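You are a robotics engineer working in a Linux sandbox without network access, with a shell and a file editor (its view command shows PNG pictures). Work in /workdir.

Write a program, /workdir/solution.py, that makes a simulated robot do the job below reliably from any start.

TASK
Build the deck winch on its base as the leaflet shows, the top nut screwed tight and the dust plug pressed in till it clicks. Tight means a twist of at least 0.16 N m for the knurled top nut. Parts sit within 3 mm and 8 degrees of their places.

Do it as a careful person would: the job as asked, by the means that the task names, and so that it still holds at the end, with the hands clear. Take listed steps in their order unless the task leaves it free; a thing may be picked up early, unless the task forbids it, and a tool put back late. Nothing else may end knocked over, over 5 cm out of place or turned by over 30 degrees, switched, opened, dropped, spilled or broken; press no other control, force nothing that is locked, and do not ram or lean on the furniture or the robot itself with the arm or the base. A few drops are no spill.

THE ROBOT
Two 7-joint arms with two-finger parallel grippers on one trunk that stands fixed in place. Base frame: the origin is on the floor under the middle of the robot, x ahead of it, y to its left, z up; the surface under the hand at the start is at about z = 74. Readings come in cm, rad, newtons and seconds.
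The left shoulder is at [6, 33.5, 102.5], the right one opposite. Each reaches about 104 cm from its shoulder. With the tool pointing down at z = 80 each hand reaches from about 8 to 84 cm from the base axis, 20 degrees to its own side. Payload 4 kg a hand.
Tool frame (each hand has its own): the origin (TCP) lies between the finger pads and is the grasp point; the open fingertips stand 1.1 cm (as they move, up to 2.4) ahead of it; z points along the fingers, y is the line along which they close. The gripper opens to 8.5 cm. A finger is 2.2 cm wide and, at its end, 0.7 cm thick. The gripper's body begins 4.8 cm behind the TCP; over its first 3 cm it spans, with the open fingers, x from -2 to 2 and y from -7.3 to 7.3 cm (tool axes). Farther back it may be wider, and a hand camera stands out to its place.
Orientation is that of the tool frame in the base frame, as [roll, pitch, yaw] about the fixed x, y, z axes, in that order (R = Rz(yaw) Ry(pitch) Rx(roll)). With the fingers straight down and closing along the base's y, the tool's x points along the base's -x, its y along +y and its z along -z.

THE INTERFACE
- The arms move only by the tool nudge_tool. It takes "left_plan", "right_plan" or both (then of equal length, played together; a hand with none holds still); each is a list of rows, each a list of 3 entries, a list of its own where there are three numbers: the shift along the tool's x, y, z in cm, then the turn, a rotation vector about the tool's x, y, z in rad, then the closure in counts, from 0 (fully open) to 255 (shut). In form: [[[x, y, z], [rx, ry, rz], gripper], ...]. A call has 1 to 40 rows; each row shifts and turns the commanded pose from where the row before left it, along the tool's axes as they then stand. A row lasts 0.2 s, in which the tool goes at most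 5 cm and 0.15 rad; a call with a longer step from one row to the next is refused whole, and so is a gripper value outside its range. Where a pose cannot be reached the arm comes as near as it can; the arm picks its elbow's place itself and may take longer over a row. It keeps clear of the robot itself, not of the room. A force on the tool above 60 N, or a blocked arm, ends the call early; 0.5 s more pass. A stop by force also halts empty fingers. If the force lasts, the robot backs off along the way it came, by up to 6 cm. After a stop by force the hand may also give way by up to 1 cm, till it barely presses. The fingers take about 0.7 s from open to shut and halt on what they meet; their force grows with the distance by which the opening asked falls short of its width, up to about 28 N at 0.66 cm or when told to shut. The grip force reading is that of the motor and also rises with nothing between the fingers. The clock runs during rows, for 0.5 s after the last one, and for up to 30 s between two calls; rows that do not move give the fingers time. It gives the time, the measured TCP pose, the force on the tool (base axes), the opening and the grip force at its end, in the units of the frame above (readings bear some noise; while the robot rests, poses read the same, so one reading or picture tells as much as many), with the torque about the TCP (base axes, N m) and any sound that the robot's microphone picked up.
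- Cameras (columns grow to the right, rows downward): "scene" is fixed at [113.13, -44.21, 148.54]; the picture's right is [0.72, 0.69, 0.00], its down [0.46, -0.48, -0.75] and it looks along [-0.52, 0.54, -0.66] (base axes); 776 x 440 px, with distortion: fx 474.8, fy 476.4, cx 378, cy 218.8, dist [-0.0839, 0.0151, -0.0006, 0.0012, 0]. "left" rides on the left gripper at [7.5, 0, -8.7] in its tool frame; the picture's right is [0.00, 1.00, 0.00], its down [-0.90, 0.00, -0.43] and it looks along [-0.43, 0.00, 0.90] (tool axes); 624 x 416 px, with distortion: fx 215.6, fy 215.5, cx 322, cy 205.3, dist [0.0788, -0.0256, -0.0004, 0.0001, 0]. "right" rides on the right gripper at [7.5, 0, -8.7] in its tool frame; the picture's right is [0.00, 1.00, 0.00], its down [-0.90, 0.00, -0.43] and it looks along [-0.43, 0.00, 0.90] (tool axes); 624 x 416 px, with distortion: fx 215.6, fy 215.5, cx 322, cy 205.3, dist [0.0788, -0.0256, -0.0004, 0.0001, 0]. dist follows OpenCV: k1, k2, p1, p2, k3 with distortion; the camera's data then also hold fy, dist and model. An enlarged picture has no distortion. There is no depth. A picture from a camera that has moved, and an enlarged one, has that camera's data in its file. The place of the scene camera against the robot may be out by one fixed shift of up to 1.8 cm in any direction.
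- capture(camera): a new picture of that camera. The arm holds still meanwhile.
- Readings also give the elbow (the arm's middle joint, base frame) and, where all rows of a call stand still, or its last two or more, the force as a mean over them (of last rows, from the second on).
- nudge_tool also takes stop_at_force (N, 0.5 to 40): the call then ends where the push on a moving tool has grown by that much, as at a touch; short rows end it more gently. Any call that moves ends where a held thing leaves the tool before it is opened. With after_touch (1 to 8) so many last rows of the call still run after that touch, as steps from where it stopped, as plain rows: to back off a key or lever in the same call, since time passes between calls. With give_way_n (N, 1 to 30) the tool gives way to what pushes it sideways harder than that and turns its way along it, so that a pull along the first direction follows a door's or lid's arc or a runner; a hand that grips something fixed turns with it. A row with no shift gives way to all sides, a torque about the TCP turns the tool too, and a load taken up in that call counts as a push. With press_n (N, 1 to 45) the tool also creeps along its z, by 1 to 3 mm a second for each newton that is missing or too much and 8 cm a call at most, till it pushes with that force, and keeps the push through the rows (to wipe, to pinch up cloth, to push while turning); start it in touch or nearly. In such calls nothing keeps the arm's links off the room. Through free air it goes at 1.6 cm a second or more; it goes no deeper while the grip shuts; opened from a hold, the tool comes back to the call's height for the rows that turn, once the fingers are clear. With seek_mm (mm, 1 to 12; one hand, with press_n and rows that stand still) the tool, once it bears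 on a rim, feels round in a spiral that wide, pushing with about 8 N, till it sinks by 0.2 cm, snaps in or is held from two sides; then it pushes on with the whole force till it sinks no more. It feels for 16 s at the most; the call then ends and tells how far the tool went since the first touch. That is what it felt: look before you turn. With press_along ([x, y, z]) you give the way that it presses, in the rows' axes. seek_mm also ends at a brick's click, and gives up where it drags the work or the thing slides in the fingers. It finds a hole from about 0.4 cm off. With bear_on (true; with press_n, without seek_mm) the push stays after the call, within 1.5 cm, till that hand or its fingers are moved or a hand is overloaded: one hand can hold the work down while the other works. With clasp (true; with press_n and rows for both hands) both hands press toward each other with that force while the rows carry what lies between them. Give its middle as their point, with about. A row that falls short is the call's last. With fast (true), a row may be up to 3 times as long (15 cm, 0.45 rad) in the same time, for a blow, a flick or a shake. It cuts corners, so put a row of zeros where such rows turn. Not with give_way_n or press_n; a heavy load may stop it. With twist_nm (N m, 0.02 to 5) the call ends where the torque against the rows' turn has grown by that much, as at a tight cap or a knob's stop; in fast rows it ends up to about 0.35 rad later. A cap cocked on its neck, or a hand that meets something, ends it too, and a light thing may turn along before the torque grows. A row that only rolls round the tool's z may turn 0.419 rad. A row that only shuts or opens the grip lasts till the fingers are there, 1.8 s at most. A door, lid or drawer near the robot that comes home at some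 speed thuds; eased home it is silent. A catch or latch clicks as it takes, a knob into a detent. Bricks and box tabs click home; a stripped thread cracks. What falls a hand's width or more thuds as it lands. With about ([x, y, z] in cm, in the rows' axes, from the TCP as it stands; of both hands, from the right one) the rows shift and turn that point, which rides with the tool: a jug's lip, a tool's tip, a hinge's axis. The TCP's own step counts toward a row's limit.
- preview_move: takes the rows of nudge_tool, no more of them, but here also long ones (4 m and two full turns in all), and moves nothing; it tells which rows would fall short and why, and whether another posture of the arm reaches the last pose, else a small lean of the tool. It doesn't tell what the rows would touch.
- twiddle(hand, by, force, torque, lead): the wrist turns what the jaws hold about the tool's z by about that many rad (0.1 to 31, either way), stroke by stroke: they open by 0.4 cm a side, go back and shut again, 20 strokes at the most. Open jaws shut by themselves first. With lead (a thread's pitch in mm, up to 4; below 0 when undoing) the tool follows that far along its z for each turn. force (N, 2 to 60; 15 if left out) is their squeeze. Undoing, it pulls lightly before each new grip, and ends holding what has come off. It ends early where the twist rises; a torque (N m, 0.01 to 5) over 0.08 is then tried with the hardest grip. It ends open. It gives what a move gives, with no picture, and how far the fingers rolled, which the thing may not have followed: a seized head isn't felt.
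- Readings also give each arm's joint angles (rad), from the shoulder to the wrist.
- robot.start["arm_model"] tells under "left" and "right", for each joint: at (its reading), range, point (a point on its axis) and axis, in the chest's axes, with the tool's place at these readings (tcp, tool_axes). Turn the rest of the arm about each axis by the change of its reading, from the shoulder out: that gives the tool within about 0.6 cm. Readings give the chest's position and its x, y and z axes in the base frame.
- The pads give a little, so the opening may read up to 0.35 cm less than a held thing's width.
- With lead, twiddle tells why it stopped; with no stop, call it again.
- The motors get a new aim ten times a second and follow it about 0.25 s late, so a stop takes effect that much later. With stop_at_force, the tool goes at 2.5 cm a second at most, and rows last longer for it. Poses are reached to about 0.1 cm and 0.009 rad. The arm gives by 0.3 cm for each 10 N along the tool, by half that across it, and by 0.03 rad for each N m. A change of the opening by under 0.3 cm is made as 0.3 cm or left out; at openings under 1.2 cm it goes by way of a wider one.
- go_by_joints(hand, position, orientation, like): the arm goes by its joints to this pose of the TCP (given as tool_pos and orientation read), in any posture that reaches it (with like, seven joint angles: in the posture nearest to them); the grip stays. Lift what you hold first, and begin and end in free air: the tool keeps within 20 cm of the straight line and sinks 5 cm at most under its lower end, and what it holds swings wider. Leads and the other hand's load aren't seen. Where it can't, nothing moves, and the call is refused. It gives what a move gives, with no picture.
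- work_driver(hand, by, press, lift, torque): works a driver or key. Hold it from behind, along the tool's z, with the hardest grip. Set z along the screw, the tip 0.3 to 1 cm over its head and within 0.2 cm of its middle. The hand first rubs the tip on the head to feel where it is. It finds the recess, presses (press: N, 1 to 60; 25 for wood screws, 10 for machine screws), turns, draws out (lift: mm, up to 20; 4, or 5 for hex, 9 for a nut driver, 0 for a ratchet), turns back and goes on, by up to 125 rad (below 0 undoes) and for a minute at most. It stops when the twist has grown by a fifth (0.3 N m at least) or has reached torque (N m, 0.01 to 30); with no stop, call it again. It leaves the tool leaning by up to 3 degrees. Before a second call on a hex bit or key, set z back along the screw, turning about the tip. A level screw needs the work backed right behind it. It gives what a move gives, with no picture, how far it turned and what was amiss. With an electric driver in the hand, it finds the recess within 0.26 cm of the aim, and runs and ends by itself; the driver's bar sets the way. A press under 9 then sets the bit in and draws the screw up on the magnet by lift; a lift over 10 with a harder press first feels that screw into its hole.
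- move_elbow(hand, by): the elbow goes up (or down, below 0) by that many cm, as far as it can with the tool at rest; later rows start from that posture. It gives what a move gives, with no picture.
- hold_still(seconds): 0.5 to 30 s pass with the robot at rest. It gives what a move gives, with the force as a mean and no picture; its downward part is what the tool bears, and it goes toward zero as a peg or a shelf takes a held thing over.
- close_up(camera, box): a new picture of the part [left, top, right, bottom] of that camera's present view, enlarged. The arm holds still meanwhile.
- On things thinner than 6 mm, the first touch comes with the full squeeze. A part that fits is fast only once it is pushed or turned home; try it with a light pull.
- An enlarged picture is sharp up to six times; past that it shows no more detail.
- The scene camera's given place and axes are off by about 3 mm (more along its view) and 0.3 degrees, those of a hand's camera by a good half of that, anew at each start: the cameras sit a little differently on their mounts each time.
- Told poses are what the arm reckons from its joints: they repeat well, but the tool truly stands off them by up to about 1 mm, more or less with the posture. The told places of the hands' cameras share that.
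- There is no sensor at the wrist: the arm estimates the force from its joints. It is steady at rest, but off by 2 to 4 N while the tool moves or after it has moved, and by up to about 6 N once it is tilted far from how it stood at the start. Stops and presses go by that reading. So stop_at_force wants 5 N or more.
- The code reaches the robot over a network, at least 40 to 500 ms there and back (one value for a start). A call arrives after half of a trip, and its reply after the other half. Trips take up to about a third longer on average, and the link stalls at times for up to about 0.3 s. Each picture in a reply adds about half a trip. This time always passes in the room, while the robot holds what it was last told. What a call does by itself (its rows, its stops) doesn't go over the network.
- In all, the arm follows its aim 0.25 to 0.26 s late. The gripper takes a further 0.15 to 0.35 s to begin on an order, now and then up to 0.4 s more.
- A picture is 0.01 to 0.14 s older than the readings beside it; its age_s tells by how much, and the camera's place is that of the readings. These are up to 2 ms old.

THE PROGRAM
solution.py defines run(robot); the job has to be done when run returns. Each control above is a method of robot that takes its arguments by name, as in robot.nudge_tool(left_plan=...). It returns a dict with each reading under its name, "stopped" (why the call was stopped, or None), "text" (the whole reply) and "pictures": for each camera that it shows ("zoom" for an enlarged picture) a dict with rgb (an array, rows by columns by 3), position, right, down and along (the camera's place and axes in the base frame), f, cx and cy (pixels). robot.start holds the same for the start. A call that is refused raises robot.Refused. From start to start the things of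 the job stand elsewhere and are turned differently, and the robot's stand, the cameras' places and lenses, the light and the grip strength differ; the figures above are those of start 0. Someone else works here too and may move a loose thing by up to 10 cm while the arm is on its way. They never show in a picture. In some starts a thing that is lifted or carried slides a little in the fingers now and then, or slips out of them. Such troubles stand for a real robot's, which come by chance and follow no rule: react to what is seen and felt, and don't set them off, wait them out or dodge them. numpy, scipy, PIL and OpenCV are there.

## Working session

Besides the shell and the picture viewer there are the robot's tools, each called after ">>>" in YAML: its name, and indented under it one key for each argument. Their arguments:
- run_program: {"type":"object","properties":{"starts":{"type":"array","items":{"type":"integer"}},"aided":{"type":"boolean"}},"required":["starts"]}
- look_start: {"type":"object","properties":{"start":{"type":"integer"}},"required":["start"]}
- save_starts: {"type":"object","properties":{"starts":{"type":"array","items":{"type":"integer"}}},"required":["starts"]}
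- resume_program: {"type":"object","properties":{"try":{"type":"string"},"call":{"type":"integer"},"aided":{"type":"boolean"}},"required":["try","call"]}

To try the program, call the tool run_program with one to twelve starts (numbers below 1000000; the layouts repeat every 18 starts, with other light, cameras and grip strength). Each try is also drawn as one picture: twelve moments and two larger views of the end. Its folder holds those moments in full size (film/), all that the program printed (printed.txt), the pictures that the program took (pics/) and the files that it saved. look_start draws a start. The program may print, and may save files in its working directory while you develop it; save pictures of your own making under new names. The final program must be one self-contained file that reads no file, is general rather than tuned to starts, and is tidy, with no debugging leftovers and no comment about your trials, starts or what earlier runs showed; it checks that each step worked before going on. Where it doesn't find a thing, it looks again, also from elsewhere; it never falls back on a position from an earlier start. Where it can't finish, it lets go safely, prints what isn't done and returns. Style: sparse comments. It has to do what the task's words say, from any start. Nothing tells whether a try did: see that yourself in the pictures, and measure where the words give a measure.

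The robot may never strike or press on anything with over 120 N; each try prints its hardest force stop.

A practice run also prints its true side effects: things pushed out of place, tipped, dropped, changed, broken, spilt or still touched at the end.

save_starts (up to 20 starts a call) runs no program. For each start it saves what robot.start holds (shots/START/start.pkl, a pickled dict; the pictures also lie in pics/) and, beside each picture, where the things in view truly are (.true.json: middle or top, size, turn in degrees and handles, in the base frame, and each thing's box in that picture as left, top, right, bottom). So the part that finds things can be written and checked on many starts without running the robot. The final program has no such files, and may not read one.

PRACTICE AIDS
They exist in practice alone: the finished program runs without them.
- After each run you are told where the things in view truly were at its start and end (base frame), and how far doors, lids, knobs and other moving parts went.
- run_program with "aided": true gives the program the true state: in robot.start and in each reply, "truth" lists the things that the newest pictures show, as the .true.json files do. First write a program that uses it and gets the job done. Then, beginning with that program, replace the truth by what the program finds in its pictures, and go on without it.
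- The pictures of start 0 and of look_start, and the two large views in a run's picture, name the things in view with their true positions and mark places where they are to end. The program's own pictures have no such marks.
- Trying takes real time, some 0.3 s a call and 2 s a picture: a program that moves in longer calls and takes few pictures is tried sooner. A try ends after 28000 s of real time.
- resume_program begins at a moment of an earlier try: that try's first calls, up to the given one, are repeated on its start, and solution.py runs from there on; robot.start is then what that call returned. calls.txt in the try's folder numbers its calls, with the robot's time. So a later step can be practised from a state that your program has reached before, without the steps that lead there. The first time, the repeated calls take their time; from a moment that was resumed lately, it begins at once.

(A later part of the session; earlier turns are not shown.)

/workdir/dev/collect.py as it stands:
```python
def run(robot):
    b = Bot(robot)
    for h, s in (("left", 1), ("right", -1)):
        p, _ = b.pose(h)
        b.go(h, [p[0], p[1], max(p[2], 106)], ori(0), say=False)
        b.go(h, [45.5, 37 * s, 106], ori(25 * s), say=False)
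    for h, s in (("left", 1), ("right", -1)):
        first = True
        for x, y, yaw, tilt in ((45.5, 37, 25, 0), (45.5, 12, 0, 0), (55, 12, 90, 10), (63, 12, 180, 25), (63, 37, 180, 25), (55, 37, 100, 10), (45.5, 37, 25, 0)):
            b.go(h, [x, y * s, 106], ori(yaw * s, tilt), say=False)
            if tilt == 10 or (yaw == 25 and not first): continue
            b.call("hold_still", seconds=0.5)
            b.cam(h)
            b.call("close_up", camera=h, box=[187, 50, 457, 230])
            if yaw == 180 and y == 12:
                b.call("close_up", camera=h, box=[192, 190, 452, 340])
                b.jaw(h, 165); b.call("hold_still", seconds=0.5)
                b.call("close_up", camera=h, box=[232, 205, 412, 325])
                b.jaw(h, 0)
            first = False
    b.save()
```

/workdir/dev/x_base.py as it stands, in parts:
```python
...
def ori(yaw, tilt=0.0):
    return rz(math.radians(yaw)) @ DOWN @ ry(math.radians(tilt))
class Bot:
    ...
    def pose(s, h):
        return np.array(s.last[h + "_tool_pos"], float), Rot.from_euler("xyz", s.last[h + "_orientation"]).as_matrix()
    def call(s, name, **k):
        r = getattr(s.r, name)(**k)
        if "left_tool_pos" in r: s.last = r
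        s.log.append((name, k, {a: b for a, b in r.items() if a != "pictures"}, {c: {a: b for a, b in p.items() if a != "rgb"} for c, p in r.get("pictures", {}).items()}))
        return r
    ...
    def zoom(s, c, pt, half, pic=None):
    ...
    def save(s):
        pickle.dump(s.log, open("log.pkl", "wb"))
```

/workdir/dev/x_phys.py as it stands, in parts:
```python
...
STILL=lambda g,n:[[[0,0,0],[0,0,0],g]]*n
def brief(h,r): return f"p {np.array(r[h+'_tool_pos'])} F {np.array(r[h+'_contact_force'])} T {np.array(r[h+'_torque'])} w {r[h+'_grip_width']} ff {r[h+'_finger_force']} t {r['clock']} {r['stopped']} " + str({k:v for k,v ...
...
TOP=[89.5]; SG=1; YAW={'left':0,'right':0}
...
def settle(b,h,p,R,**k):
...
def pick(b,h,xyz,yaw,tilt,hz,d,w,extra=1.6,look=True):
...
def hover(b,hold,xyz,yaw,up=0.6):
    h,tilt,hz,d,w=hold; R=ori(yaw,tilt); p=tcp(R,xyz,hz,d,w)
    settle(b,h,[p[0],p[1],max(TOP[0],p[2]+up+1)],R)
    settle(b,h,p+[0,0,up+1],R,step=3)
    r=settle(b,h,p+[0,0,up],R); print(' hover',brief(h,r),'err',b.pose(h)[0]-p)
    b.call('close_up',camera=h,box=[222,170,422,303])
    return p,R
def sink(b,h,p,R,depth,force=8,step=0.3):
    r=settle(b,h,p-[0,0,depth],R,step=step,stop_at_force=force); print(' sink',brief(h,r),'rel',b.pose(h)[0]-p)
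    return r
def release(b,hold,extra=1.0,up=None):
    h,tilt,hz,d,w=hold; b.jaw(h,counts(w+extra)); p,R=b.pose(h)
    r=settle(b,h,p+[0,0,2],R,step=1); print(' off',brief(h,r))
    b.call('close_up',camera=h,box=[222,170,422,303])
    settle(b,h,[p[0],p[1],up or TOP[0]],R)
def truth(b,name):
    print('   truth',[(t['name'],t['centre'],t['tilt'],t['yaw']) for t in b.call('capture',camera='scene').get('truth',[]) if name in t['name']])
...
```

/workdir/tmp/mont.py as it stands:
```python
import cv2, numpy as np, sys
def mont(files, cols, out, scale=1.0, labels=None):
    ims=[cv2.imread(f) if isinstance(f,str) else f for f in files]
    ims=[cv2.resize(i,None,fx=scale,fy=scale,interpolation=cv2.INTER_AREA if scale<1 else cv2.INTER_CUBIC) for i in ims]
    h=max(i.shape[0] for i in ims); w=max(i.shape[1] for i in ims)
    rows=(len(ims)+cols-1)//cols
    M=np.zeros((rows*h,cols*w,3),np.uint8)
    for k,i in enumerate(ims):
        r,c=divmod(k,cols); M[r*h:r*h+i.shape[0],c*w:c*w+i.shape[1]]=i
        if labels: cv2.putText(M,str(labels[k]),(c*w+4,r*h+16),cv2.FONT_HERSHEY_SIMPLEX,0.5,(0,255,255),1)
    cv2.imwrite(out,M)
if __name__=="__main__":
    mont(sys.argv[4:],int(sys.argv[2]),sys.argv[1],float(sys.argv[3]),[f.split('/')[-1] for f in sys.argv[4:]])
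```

```bash
cd /workdir && d=$(ls -d runs/* | tail -1); echo $d; cut -c1-220 $d/printed.txt | grep -v '^jaw\|^ up\|^ down\|^ off'; python3 tmp/mont.py tmp/a.png 5 0.5 $d/pics/*zoom.png; tail -1 $d/calls.txt
```

```text
runs/014_start0
 hover p [68.02 12.   88.09] F [-2.6  1.6  0.8] T [-0.33 -0.32  0.11] w 3.53 ff 27.8 t 261.9 None {} err [0.02  0.    5.574]
 sink p [68.04 11.97 82.5 ] F [-2.3  1.2  4.7] T [-0.13  0.02  0.04] w 3.53 ff 27.7 t 265.6 None {} rel [ 0.04  -0.03  -0.016]
   truth [('roller bearing', [92.2, 3.6, 74.9], 0, 159.0), ('roller bearing', [68.0, 12.0, 80.8], 0, 139.0)]
 hover p [66.9  12.38 87.96] F [-0.3  1.1 -3. ] T [-0.41 -0.22 -0.17] w 3.6 ff 27.6 t 289.5 None {} err [ 0.026 -0.008  3.79 ]
 sink p [66.9  12.34 84.15] F [0.8 0.4 3.9] T [-0.3   0.17 -0.23] w 3.6 ff 27.9 t 292.6 None {} rel [ 0.026 -0.048 -0.02 ]
   truth [('roller bearing', [68.0, 12.0, 82.6], 0, 159.0), ('roller bearing', [68.0, 12.0, 80.8], 0, 139.0)]
 hover p [67.6  12.11 92.87] F [-1.3 -0.3 -1. ] T [-0.04 -0.09  0.  ] w 2.12 ff 28.1 t 313.6 None {} err [-0.026  0.044  5.185]
 sink p [67.62 12.11 87.23] F [ 0.5 -0.4 -0.8] T [-0.13 -0.11 -0.02] w 2.12 ff 28.1 t 317.3 None {} rel [-0.006  0.044 -0.455]
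   truth [('drive shaft', [68.0, 12.0, 83.0], 0, 97.0)]
p [59.73 45.26 96.03] F [-1.1  0.7  0.5] T [-0.2  -0.13  0.11] w 0.0 ff 22.1 t 334.6 stopped in row 4 (left hand): the held thing left the tool; the commanded pose is now the measured one {}
Traceback (most recent call last):
  File "solution.py", line 136, in run
    H=pick(b,'left',[59.7,45.2,74],170,0,6.2,1.0,5.8)
  File "solution.py", line 101, in pick
    settle(b,h,[p[0],p[1],TOP[0]],R)
    ~~~~~~^^^^^^^^^^^^^^^^^^^^^^^^^^
  File "solution.py", line 87, in settle
    if r['stopped'] and 'left the tool' in r['stopped']: print(brief(h,r)); b.save(); raise SystemError('lost')
                                                                                      ^^^^^^^^^^^^^^^^^^^^^^^^^
SystemError: lost
191 334.6 s nudge_tool
```

View /workdir/tmp/a.png

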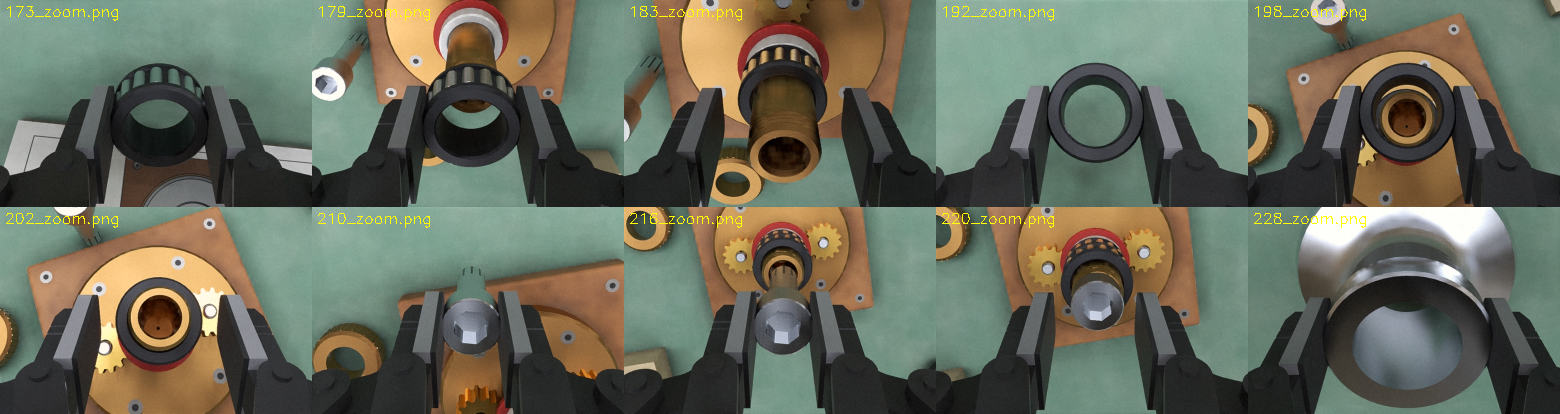

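```bash
cd /workdir
cat dev/x_base.py dev/x_phys.py - > solution.py <<'EOF'
def run(robot):
    b=Bot(robot); YAW.update(left=170,right=-90)
    TOP[0]=96
    H=pick(b,'left',[60.0,45.4,74],170,0,6.2,1.8,5.8)
    b.call('close_up',camera='left',box=[222,170,422,303])
    p,R=hover(b,H,[68,12,76.85],170,up=10.0)
    b.zoom('scene',[68,12,86],10)
    sink(b,'left',p,R,0.3,step=.5); release(b,H); truth(b,'drum')
    TOP[0]=92
    H=pick(b,'left',[71.4,23,74],180,0,0.7,0.45,4.5)
    p,R=hover(b,H,[68,12,85],170,up=2.2)
    sink(b,'left',p,R,1.2,step=.3,force=6); b.call('close_up',camera='left',box=[222,170,422,303]); truth(b,'nut')
    b.zoom('scene',[68,12,86],10)
    b.save()
EOF
```

```text
(no output)
```

>>> resume_program:
  try: "014_start0"
  call: 191
  aided: true

```text
start 0: the program ran to its end; ended at 384 s after 36 calls; force stops 0; side effects: winch nut is still touched; picture: runs/015_start0/film.png
truly, at the start (base frame, cm): gear pin middle [60.4, 13.0, 75.2], turned 134.0 degrees; winch gear middle [56.1, 4.2, 74.6], turned 3.0 degrees; roller bearing middle [92.2, 3.6, 74.9], turned 159.0 degrees; gear pin middle [65.9, -9.6, 75.2], turned -78.0 degrees; winch gear middle [60.9, -10.7, 74.6], turned 66.0 degrees; roller bearing middle [56.8, 20.1, 74.9], turned -126.0 degrees; thrust washer middle [66.0, -18.0, 75.0], turned 90.0 degrees; bearing spacer middle [82.9, -14.0, 74.6], turned 80.0 degrees; winch drum middle [59.7, 45.2, 77.5], turned -123.0 degrees; drive shaft middle [76.1, 14.3, 77.2], turned 97.0 degrees; knurled top nut middle [71.4, 23.0, 74.7], turned 117.0 degrees; dust plug middle [53.4, -0.5, 74.9], turned -100.0 degrees; winch leaflet middle [34.4, 7.4, 87.3], turned 83.0 degrees; glove box middle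 [29.0, -38.0, 77.0], turned 93.0 degrees
truly, at the end (base frame, cm): winch gear middle [68.1, 15.1, 77.3], turned 93.0 degrees; roller bearing middle [68.0, 12.0, 82.6], turned 158.0 degrees; roller bearing middle [68.0, 12.0, 80.8], turned 139.0 degrees; winch drum middle [68.0, 12.0, 80.3], turned -123.0 degrees; drive shaft middle [68.0, 12.1, 83.0], turned 97.0 degrees; knurled top nut middle [68.0, 12.0, 85.2], turned 105.0 degrees; dust plug middle [53.4, -0.5, 74.9], turned -100.0 degrees; winch leaflet middle [34.4, 7.4, 87.3], turned 83.0 degrees; glove box middle [29.0, -38.0, 77.0], turned 93.0 degrees
 down p [60.02 45.38 80.32] F [-2.5  1.3  1.2] T [-0.28 -0.31 -0.01] w 7.42 ff 0.2 t 340.6 None {} err [ 0.02  -0.02  -0.035]
jaw left 255 5.72 28.3 t 342.3 F [-0.7, 1.6, 0.8]
 up p [60.09 45.38 83.23] F [-2.3  0.9 -4.5] T [-0.07 -0.22 -0.01] w 5.72 ff 27.5 t 344.1 None {}
 hover p [67.98 11.96 93.13] F [-1.2  1.2 -3.9] T [-0.19 -0.22 -0.03] w 5.72 ff 28.0 t 352.0 None {} err [-0.02  -0.04   9.925]
 sink p [68.15 11.96 83.25] F [0.2 0.8 2. ] T [-0.14 -0.2   0.03] w 5.72 ff 27.5 t 357.8 None {} rel [ 0.15  -0.04   0.045]
jaw left 51 6.88 0.0 t 359.8 F [-1.4, 1.2, 0.1]
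 off p [68.01 11.94 84.87] F [-0.8  1.2 -1.2] T [-0.25 -0.04  0.03] w 6.88 ff 0.0 t 361.4 None {}
   truth [('winch drum', [68.0, 12.0, 80.3], 0, -123.0)]
 down p [71.38 23.03 76.73] F [-4.3  1.7  2.9] T [-0.4  -0.29 -0.13] w 6.19 ff 1.2 t 370.0 None {} err [-0.02   0.03   0.282]
jaw left 255 4.46 27.8 t 371.8 F [-2.6, -1.1, 6.1]
 up p [71.3  23.11 79.01] F [-0.7 -0.3 -1.9] T [-0.02 -0.1  -0.01] w 4.46 ff 27.8 t 373.6 None {}
 hover p [68.02 12.   89.62] F [-0.7  0.9 -0.8] T [-0.14 -0.03  0.02] w 4.46 ff 27.6 t 380.3 None {} err [0.02  0.    2.172]
 sink p [68.04 11.97 87.35] F [-1.7 -0.2  0.6] T [-0.02 -0.16  0.02] w 4.43 ff 27.8 t 383.2 stopped in row 11 (left hand): the force on the tool changed by as much as was asked; the commanded pose now lies on the row's line, as far along as the tool got {} rel [ 0.04  -0.03  -0.098]
   truth [('knurled top nut', [68.0, 12.0, 85.2], 0, 105.0)]
```

```bash
cd /workdir && d=$(ls -d runs/* | tail -1); echo $d; python3 tmp/mont.py tmp/a.png 3 0.6 $d/pics/*zoom.png; tail -1 $d/calls.txt
```

```text
runs/015_start0
227 383.7 s close_up
```

View /workdir/tmp/a.png

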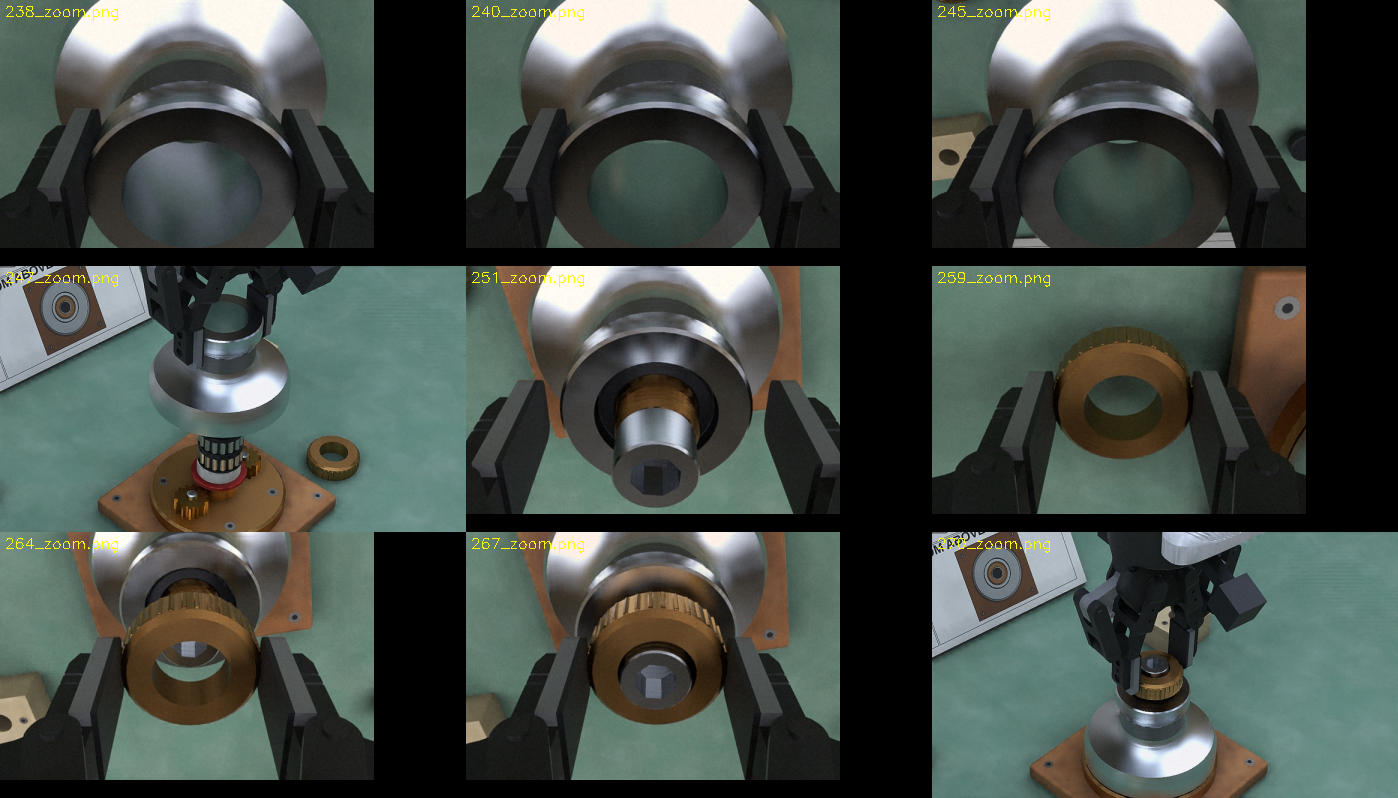

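```bash
cd /workdir
cat dev/x_base.py dev/x_phys.py - > solution.py <<'EOF'
def run(robot):
    b=Bot(robot); YAW.update(left=170,right=-90); h='left'
    r=b.call('hold_still',seconds=0.5); b.grip[h]=255
    for i in range(6):
        r=b.call('twiddle',hand=h,by=6.28,force=25,torque=0.3,lead=2)
        print(brief(h,r)); truth(b,'nut')
        if i==0: print(r['text'][:1500])
        b.call('close_up',camera='left',box=[222,170,422,303])
    b.save()
EOF
```

```text
(no output)
```

>>> resume_program:
  try: "015_start0"
  call: 227
  aided: true

```text
start 0: the program ran to its end; ended at 527 s after 19 calls; force stops 0; side effects: none; picture: runs/016_start0/film.png
truly, at the start (base frame, cm): gear pin middle [60.4, 13.0, 75.2], turned 134.0 degrees; winch gear middle [56.1, 4.2, 74.6], turned 3.0 degrees; roller bearing middle [92.2, 3.6, 74.9], turned 159.0 degrees; gear pin middle [65.9, -9.6, 75.2], turned -78.0 degrees; winch gear middle [60.9, -10.7, 74.6], turned 66.0 degrees; roller bearing middle [56.8, 20.1, 74.9], turned -126.0 degrees; thrust washer middle [66.0, -18.0, 75.0], turned 90.0 degrees; bearing spacer middle [82.9, -14.0, 74.6], turned 80.0 degrees; winch drum middle [59.7, 45.2, 77.5], turned -123.0 degrees; drive shaft middle [76.1, 14.3, 77.2], turned 97.0 degrees; knurled top nut middle [71.4, 23.0, 74.7], turned 117.0 degrees; dust plug middle [53.4, -0.5, 74.9], turned -100.0 degrees; winch leaflet middle [34.4, 7.4, 87.3], turned 83.0 degrees; glove box middle [29.0, -38.0, 77.0], turned 93.0 degrees
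truly, at the end (base frame, cm): winch drum middle [68.0, 12.0, 80.3], turned -123.0 degrees; drive shaft middle [68.0, 12.1, 83.0], turned 97.0 degrees; knurled top nut middle [68.0, 12.0, 84.6], turned 106.0 degrees; dust plug middle [53.4, -0.5, 74.9], turned -100.0 degrees; winch leaflet middle [34.4, 7.4, 87.3], turned 83.0 degrees; glove box middle [29.0, -38.0, 77.0], turned 93.0 degrees
p [67.99 11.97 87.17] F [-1.3  1.   0.9] T [-0.15 -0.1   0.02] w 6.73 ff 0.2 t 408.1 None {'fingers rolled': 6.283, 'strokes': 3}
   truth [('knurled top nut', [68.0, 12.0, 85.0], 0, 105.0)]
clock: 408.1
left_tool_pos: [67.99, 11.97, 87.17]
left_orientation: [-3.141, 0.0, 2.967]
left_contact_force: [-1.3, 1.0, 0.9]
left_mean force: [-1.45, 0.83, 0.68]
left_torque: [-0.15, -0.1, 0.02]
left_grip_width: 6.73
left_finger_force: 0.2
left_joint angles: [0.129, 1.052, -0.602, 0.82, 0.525, 1.386, 2.752]
left_elbow: [42.2, 29.01, 123.61]
right_tool_pos: [52.19, -37.04, 105.89]
right_orientation: [3.14, -0.004, 1.574]
right_contact_force: [0.0, 0.4, 1.1]
right_mean force: [0.04, 0.34, 1.13]
right_torque: [0.01, -0.04, 0.04]
right_grip_width: 4.54
right_finger_force: 0.1
right_joint angles: [0.34, 0.41, 0.672, 1.372, -0.257, 1.445, 1.897]
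right_elbow: [22.38, -27.9, 140.9]
chest position: [0.01, -0.0, 102.48]
chest axes: [[1.0, 0.0, 0.0], [0.0, 1.0, 0.0], [0.0, 0.0, 1.0]]
fingers rolled: 6.283
strokes: 3
p [68.05 11.95 86.96] F [-0.9  1.5 -0.1] T [-0.31 -0.08  0.02] w 6.73 ff 0.0 t 442.7 None {'fingers rolled': 6.283, 'strokes': 3}
   truth [('knurled top nut', [68.0, 12.0, 84.8], 0, 106.0)]
p [68.01 11.98 86.87] F [-0.8  0.2  0.1] T [-0.12 -0.08  0.06] w 6.7 ff 0.2 t 477.0 None {'fingers rolled': 6.283, 'strokes': 3}
   truth [('knurled top nut', [68.0, 12.0, 84.6], 0, 106.0)]
p [67.99 11.96 86.95] F [-1.3  0.4  0. ] T [-0.05 -0.14  0.01] w 6.73 ff 0.1 t 500.3 the twist at the wrist rose to the torque asked for {'fingers rolled': 0.035, 'strokes': 2}
   truth [('knurled top nut', [68.0, 12.0, 84.6], 0, 108.0)]
p [67.97 11.97 86.98] F [-1.   1.2 -0.2] T [-0.11  0.01  0.04] w 6.7 ff 0.0 t 514.3 the twist at the wrist rose to the torque asked for {'fingers rolled': 0.017, 'strokes': 2}
   truth [('knurled top nut', [68.0, 12.0, 84.6], 0, 106.0)]
p [67.96 11.98 86.99] F [-0.6  0.7  0.8] T [-0.23 -0.04  0.07] w 6.48 ff 0.1 t 526.6 the twist at the wrist rose to the torque asked for {'fingers rolled': 0.0, 'strokes': 2}
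   truth [('knurled top nut', [68.0, 12.0, 84.6], 0, 106.0)]
```

```bash
cd /workdir && d=$(ls -d runs/* | tail -1); echo $d; head -c 2500 $d/printed.txt; python3 tmp/mont.py tmp/a.png 3 0.6 $d/pics/*zoom.png; tail -1 $d/calls.txt
```

```text
runs/016_start0
p [67.99 11.97 87.17] F [-1.3  1.   0.9] T [-0.15 -0.1   0.02] w 6.73 ff 0.2 t 408.1 None {'fingers rolled': 6.283, 'strokes': 3}
   truth [('knurled top nut', [68.0, 12.0, 85.0], 0, 105.0)]
clock: 408.1
left_tool_pos: [67.99, 11.97, 87.17]
left_orientation: [-3.141, 0.0, 2.967]
left_contact_force: [-1.3, 1.0, 0.9]
left_mean force: [-1.45, 0.83, 0.68]
left_torque: [-0.15, -0.1, 0.02]
left_grip_width: 6.73
left_finger_force: 0.2
left_joint angles: [0.129, 1.052, -0.602, 0.82, 0.525, 1.386, 2.752]
left_elbow: [42.2, 29.01, 123.61]
right_tool_pos: [52.19, -37.04, 105.89]
right_orientation: [3.14, -0.004, 1.574]
right_contact_force: [0.0, 0.4, 1.1]
right_mean force: [0.04, 0.34, 1.13]
right_torque: [0.01, -0.04, 0.04]
right_grip_width: 4.54
right_finger_force: 0.1
right_joint angles: [0.34, 0.41, 0.672, 1.372, -0.257, 1.445, 1.897]
right_elbow: [22.38, -27.9, 140.9]
chest position: [0.01, -0.0, 102.48]
chest axes: [[1.0, 0.0, 0.0], [0.0, 1.0, 0.0], [0.0, 0.0, 1.0]]
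fingers rolled: 6.283
strokes: 3
p [68.05 11.95 86.96] F [-0.9  1.5 -0.1] T [-0.31 -0.08  0.02] w 6.73 ff 0.0 t 442.7 None {'fingers rolled': 6.283, 'strokes': 3}
   truth [('knurled top nut', [68.0, 12.0, 84.8], 0, 106.0)]
p [68.01 11.98 86.87] F [-0.8  0.2  0.1] T [-0.12 -0.08  0.06] w 6.7 ff 0.2 t 477.0 None {'fingers rolled': 6.283, 'strokes': 3}
   truth [('knurled top nut', [68.0, 12.0, 84.6], 0, 106.0)]
p [67.99 11.96 86.95] F [-1.3  0.4  0. ] T [-0.05 -0.14  0.01] w 6.73 ff 0.1 t 500.3 the twist at the wrist rose to the torque asked for {'fingers rolled': 0.035, 'strokes': 2}
   truth [('knurled top nut', [68.0, 12.0, 84.6], 0, 108.0)]
p [67.97 11.97 86.98] F [-1.   1.2 -0.2] T [-0.11  0.01  0.04] w 6.7 ff 0.0 t 514.3 the twist at the wrist rose to the torque asked for {'fingers rolled': 0.017, 'strokes': 2}
   truth [('knurled top nut', [68.0, 12.0, 84.6], 0, 106.0)]
p [67.96 11.98 86.99] F [-0.6  0.7  0.8] T [-0.23 -0.04  0.07] w 6.48 ff 0.1 t 526.6 the twist at the wrist rose to the torque asked for {'fingers rolled': 0.0, 'strokes': 2}
   truth [('knurled top nut', [68.0, 12.0, 84.6], 0, 106.0)]
246 526.8 s close_up
```

```bash
cd /workdir
cat dev/x_base.py dev/x_phys.py - > solution.py <<'EOF'
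def run(robot):
    b=Bot(robot); YAW.update(left=170,right=-90); h='left'
    r=b.call('hold_still',seconds=0.5); b.grip[h]=55; TOP[0]=92
    p,R=b.pose(h); settle(b,h,[p[0],p[1],92],R)
    b.call('close_up',camera='left',box=[222,130,422,263])
    R=ori(180); settle(b,h,[53.4,-0.5,92],R); settle(b,h,[53.4,-0.5,80.5],R); b.call('close_up',camera='left',box=[262,140,382,220])
    H=pick(b,'left',[53.4,-0.5,74],180,0,1.4,0.4,2.5)
    settle(b,h,[62,-8,98],ori(180,30))
    b.zoom('scene',[63,-8,95.5],4)
    settle(b,h,[62,-8,98],ori(140,60))
    b.zoom('scene',[63.5,-9.2,97],4)
    settle(b,h,[62,-8,98],ori(170,0))
    p,R=hover(b,H,[68,12,85.4],170,up=1.3)
    b.zoom('scene',[68,12,87],5)
    r=sink(b,'left',p,R,0.5,step=.2,force=6); b.zoom('scene',[68,12,87],5); truth(b,'plug')
    b.save()
EOF
```

```text
(no output)
```

>>> resume_program:
  try: "016_start0"
  call: 240
  aided: true

```text
start 0: the program ran to its end; ended at 537 s after 30 calls; force stops 0; side effects: winch plug is still touched; picture: runs/017_start0/film.png
truly, at the start (base frame, cm): gear pin middle [60.4, 13.0, 75.2], turned 134.0 degrees; winch gear middle [56.1, 4.2, 74.6], turned 3.0 degrees; roller bearing middle [92.2, 3.6, 74.9], turned 159.0 degrees; gear pin middle [65.9, -9.6, 75.2], turned -78.0 degrees; winch gear middle [60.9, -10.7, 74.6], turned 66.0 degrees; roller bearing middle [56.8, 20.1, 74.9], turned -126.0 degrees; thrust washer middle [66.0, -18.0, 75.0], turned 90.0 degrees; bearing spacer middle [82.9, -14.0, 74.6], turned 80.0 degrees; winch drum middle [59.7, 45.2, 77.5], turned -123.0 degrees; drive shaft middle [76.1, 14.3, 77.2], turned 97.0 degrees; knurled top nut middle [71.4, 23.0, 74.7], turned 117.0 degrees; dust plug middle [53.4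, -0.5, 74.9], turned -100.0 degrees; winch leaflet middle [34.4, 7.4, 87.3], turned 83.0 degrees; glove box middle [29.0, -38.0, 77.0], turned 93.0 degrees
truly, at the end (base frame, cm): winch drum middle [68.0, 12.0, 80.3], turned -123.0 degrees; drive shaft middle [68.0, 12.1, 83.0], turned 97.0 degrees; knurled top nut middle [68.0, 12.0, 84.6], turned 108.0 degrees; dust plug middle [68.0, 12.0, 86.4], turned -110.0 degrees; winch leaflet middle [34.4, 7.4, 87.3], turned 83.0 degrees; glove box middle [29.0, -38.0, 77.0], turned 93.0 degrees
 down p [53.41 -0.53 77.42] F [ 1.3 -0.3 -1. ] T [0.07 0.21 0.01] w 4.1 ff 0.1 t 514.0 None {} err [ 0.01  -0.03   0.011]
jaw left 255 2.45 27.9 t 515.2 F [1.5, -0.5, -1.0]
 up p [53.41 -0.5  80.42] F [-1.3  1.   0.7] T [-0.18 -0.19 -0.03] w 2.45 ff 28.2 t 517.0 None {}
 hover p [68.04 12.03 90.1 ] F [-2.   0.3  1.9] T [-0.12 -0.17  0.01] w 2.45 ff 28.3 t 533.3 None {} err [0.04  0.03  1.291]
 sink p [68.13 12.   88.94] F [-1.7  0.6  2. ] T [-0.1  -0.11  0.05] w 2.45 ff 27.9 t 536.3 stopped in row 10 (left hand): the force on the tool changed by as much as was asked; the commanded pose now lies on the row's line, as far along as the tool got {} rel [0.13  0.    0.131]
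   truth [('dust plug', [68.0, 12.0, 86.4], 1, -110.0)]
```

```bash
cd /workdir && d=$(ls -d runs/* | tail -1); echo $d; python3 tmp/mont.py tmp/a.png 3 0.65 $d/pics/*zoom.png; tail -1 $d/calls.txt
```

```text
runs/017_start0
270 536.6 s capture
```

View /workdir/tmp/a.png

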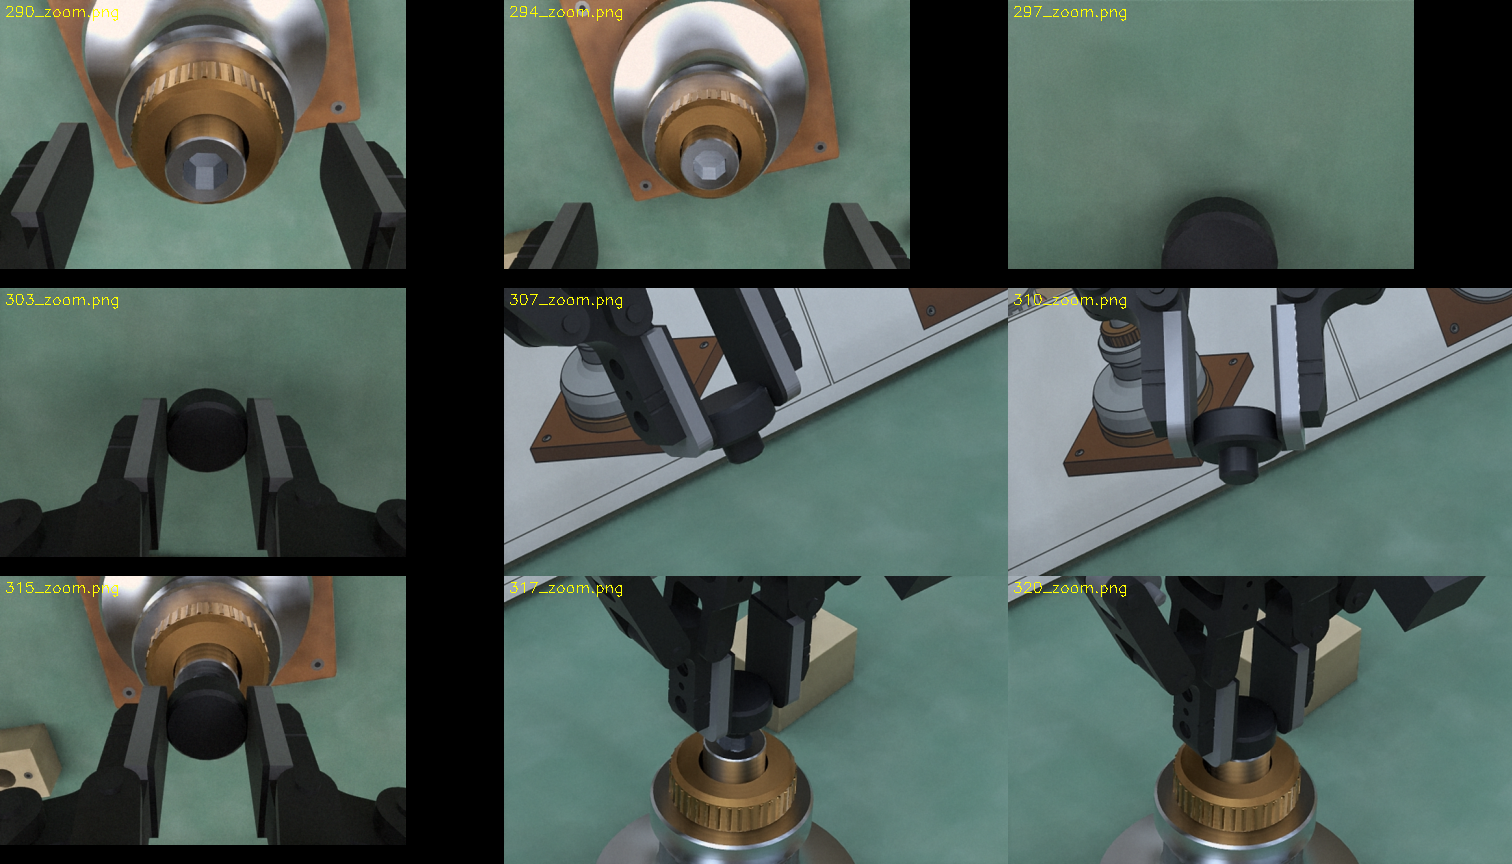

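```bash
cd /workdir && cat dev/x_base.py dev/x_phys.py - > solution.py <<'EOF'
def run(robot):
    b=Bot(robot); YAW.update(left=170,right=-90); h='left'
    r=b.call('hold_still',seconds=0.5); b.grip[h]=255; TOP[0]=92
    for i in range(7):
        r=b.call('nudge_tool',left_plan=[[[0,0,0.15],[0,0,0],255]]+STILL(255,2))
        print(brief(h,r)); truth(b,'plug')
    r=b.call('nudge_tool',left_plan=[[[0,0,-0.15],[0,0,0],255]]*5+STILL(255,2)); print(brief(h,r))
    for i in range(4):
        r=b.call('nudge_tool',left_plan=[[[0,0,-0.15],[0,0,0],255]]+STILL(255,2))
        print(brief(h,r)); truth(b,'plug')
    b.save()
EOF
```

```text
(no output)
```

>>> resume_program:
  try: "017_start0"
  call: 270
  aided: true

```text
start 0: the program ran to its end; ended at 554 s after 24 calls; force stops 0; side effects: winch plug is still touched; picture: runs/018_start0/film.png
truly, at the start (base frame, cm): gear pin middle [60.4, 13.0, 75.2], turned 134.0 degrees; winch gear middle [56.1, 4.2, 74.6], turned 3.0 degrees; roller bearing middle [92.2, 3.6, 74.9], turned 159.0 degrees; gear pin middle [65.9, -9.6, 75.2], turned -78.0 degrees; winch gear middle [60.9, -10.7, 74.6], turned 66.0 degrees; roller bearing middle [56.8, 20.1, 74.9], turned -126.0 degrees; thrust washer middle [66.0, -18.0, 75.0], turned 90.0 degrees; bearing spacer middle [82.9, -14.0, 74.6], turned 80.0 degrees; winch drum middle [59.7, 45.2, 77.5], turned -123.0 degrees; drive shaft middle [76.1, 14.3, 77.2], turned 97.0 degrees; knurled top nut middle [71.4, 23.0, 74.7], turned 117.0 degrees; dust plug middle [53.4, -0.5, 74.9], turned -100.0 degrees; winch leaflet middle [34.4, 7.4, 87.3], turned 83.0 degrees; glove box middle [29.0, -38.0, 77.0], turned 93.0 degrees
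truly, at the end (base frame, cm): winch drum middle [68.0, 12.0, 80.3], turned -123.0 degrees; drive shaft middle [68.0, 12.0, 83.4], turned 97.0 degrees; knurled top nut middle [68.0, 12.0, 84.6], turned 108.0 degrees; dust plug middle [68.1, 12.0, 86.7], turned -111.0 degrees; winch leaflet middle [34.4, 7.4, 87.3], turned 83.0 degrees; glove box middle [29.0, -38.0, 77.0], turned 93.0 degrees
p [68.12 11.99 89.08] F [-2.2  0.2  3.8] T [ 0.01 -0.12  0.07] w 2.45 ff 27.8 t 538.9 None {}
   truth [('dust plug', [68.0, 12.0, 86.4], 0, -111.0)]
p [68.12 11.99 89.08] F [-2.4  0.6  5.2] T [-0.02 -0.09  0.08] w 2.45 ff 27.7 t 540.1 None {}
   truth [('dust plug', [68.0, 12.0, 86.4], 0, -111.0)]
p [68.14 11.99 89.07] F [-3.2  1.1  7.5] T [-0.02 -0.07  0.07] w 2.45 ff 27.8 t 541.5 None {}
   truth [('dust plug', [68.0, 12.0, 86.4], 0, -111.0)]
p [68.15 11.99 89.07] F [-3.9  1.2  8.9] T [ 0.   -0.04  0.06] w 2.45 ff 27.7 t 542.9 None {}
   truth [('dust plug', [68.0, 12.0, 86.4], 0, -111.0)]
p [68.15 11.99 89.06] F [-4.4  1.4 10.2] T [-0.01 -0.05  0.07] w 2.45 ff 28.1 t 544.2 None {}
   truth [('dust plug', [68.0, 12.0, 86.4], 0, -111.0)]
p [68.16 11.96 88.98] F [-6.2  2.9 10.6] T [-0.21 -0.31  0.1 ] w 2.45 ff 27.7 t 545.5 None {'heard': 'snap'}
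   truth [('dust plug', [68.1, 12.0, 86.3], 0, -111.0)]
p [68.16 11.96 88.98] F [-7.2  3.  13. ] T [-0.15 -0.27  0.1 ] w 2.45 ff 27.7 t 546.8 None {}
   truth [('dust plug', [68.1, 12.0, 86.3], 0, -111.0)]
p [68.18 11.96 88.98] F [-3.5  1.7  2.7] T [-0.21 -0.34  0.08] w 2.45 ff 27.7 t 548.9 None {}
p [68.18 11.96 88.98] F [-3.3  1.7  2.1] T [-0.23 -0.39  0.09] w 2.45 ff 28.2 t 550.0 None {}
   truth [('dust plug', [68.1, 12.0, 86.3], 0, -111.0)]
p [68.17 11.96 89.01] F [-1.9  2.2 -1.8] T [-0.37 -0.23  0.1 ] w 2.45 ff 27.6 t 551.3 None {}
   truth [('dust plug', [68.1, 12.0, 86.3], 1, -111.0)]
p [68.19 11.96 89.25] F [-2.5  1.6 -1.8] T [-0.27 -0.2   0.03] w 2.45 ff 28.0 t 552.7 None {}
   truth [('dust plug', [68.1, 12.0, 86.6], 0, -111.0)]
p [68.18 11.99 89.33] F [-2.3  1.8 -2.2] T [-0.32 -0.19  0.01] w 2.45 ff 28.0 t 554.0 None {}
   truth [('dust plug', [68.1, 12.0, 86.7], 0, -111.0)]
```

```bash
cd /workdir
cat dev/x_base.py dev/collect.py > solution.py; ls -la --time-style=full-iso runs/013_start0 | head
```

```text
total 1904
drwxr-xr-x  4 agent agent    4096 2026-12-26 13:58:49.713569484 +0000 .
drwxr-xr-x 21 agent agent    4096 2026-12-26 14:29:21.037646726 +0000 ..
-rw-r--r--  1 agent agent    2837 1970-01-01 00:00:00.000000000 +0000 calls.txt
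drwxr-xr-x  2 agent agent    4096 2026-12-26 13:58:49.697569483 +0000 film
-rw-r--r--  1 agent agent 1522224 1970-01-01 00:00:00.000000000 +0000 film.png
-rw-r--r--  1 agent agent  391116 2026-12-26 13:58:14.037607784 +0000 log.pkl
drwxr-xr-x  2 agent agent    4096 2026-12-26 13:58:07.705578105 +0000 pics
-rw-r--r--  1 agent agent    4031 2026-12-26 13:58:07.717567713 +0000 printed.txt
-rw-r--r--  1 agent agent    8052 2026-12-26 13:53:27.273417504 +0000 solution.py
```

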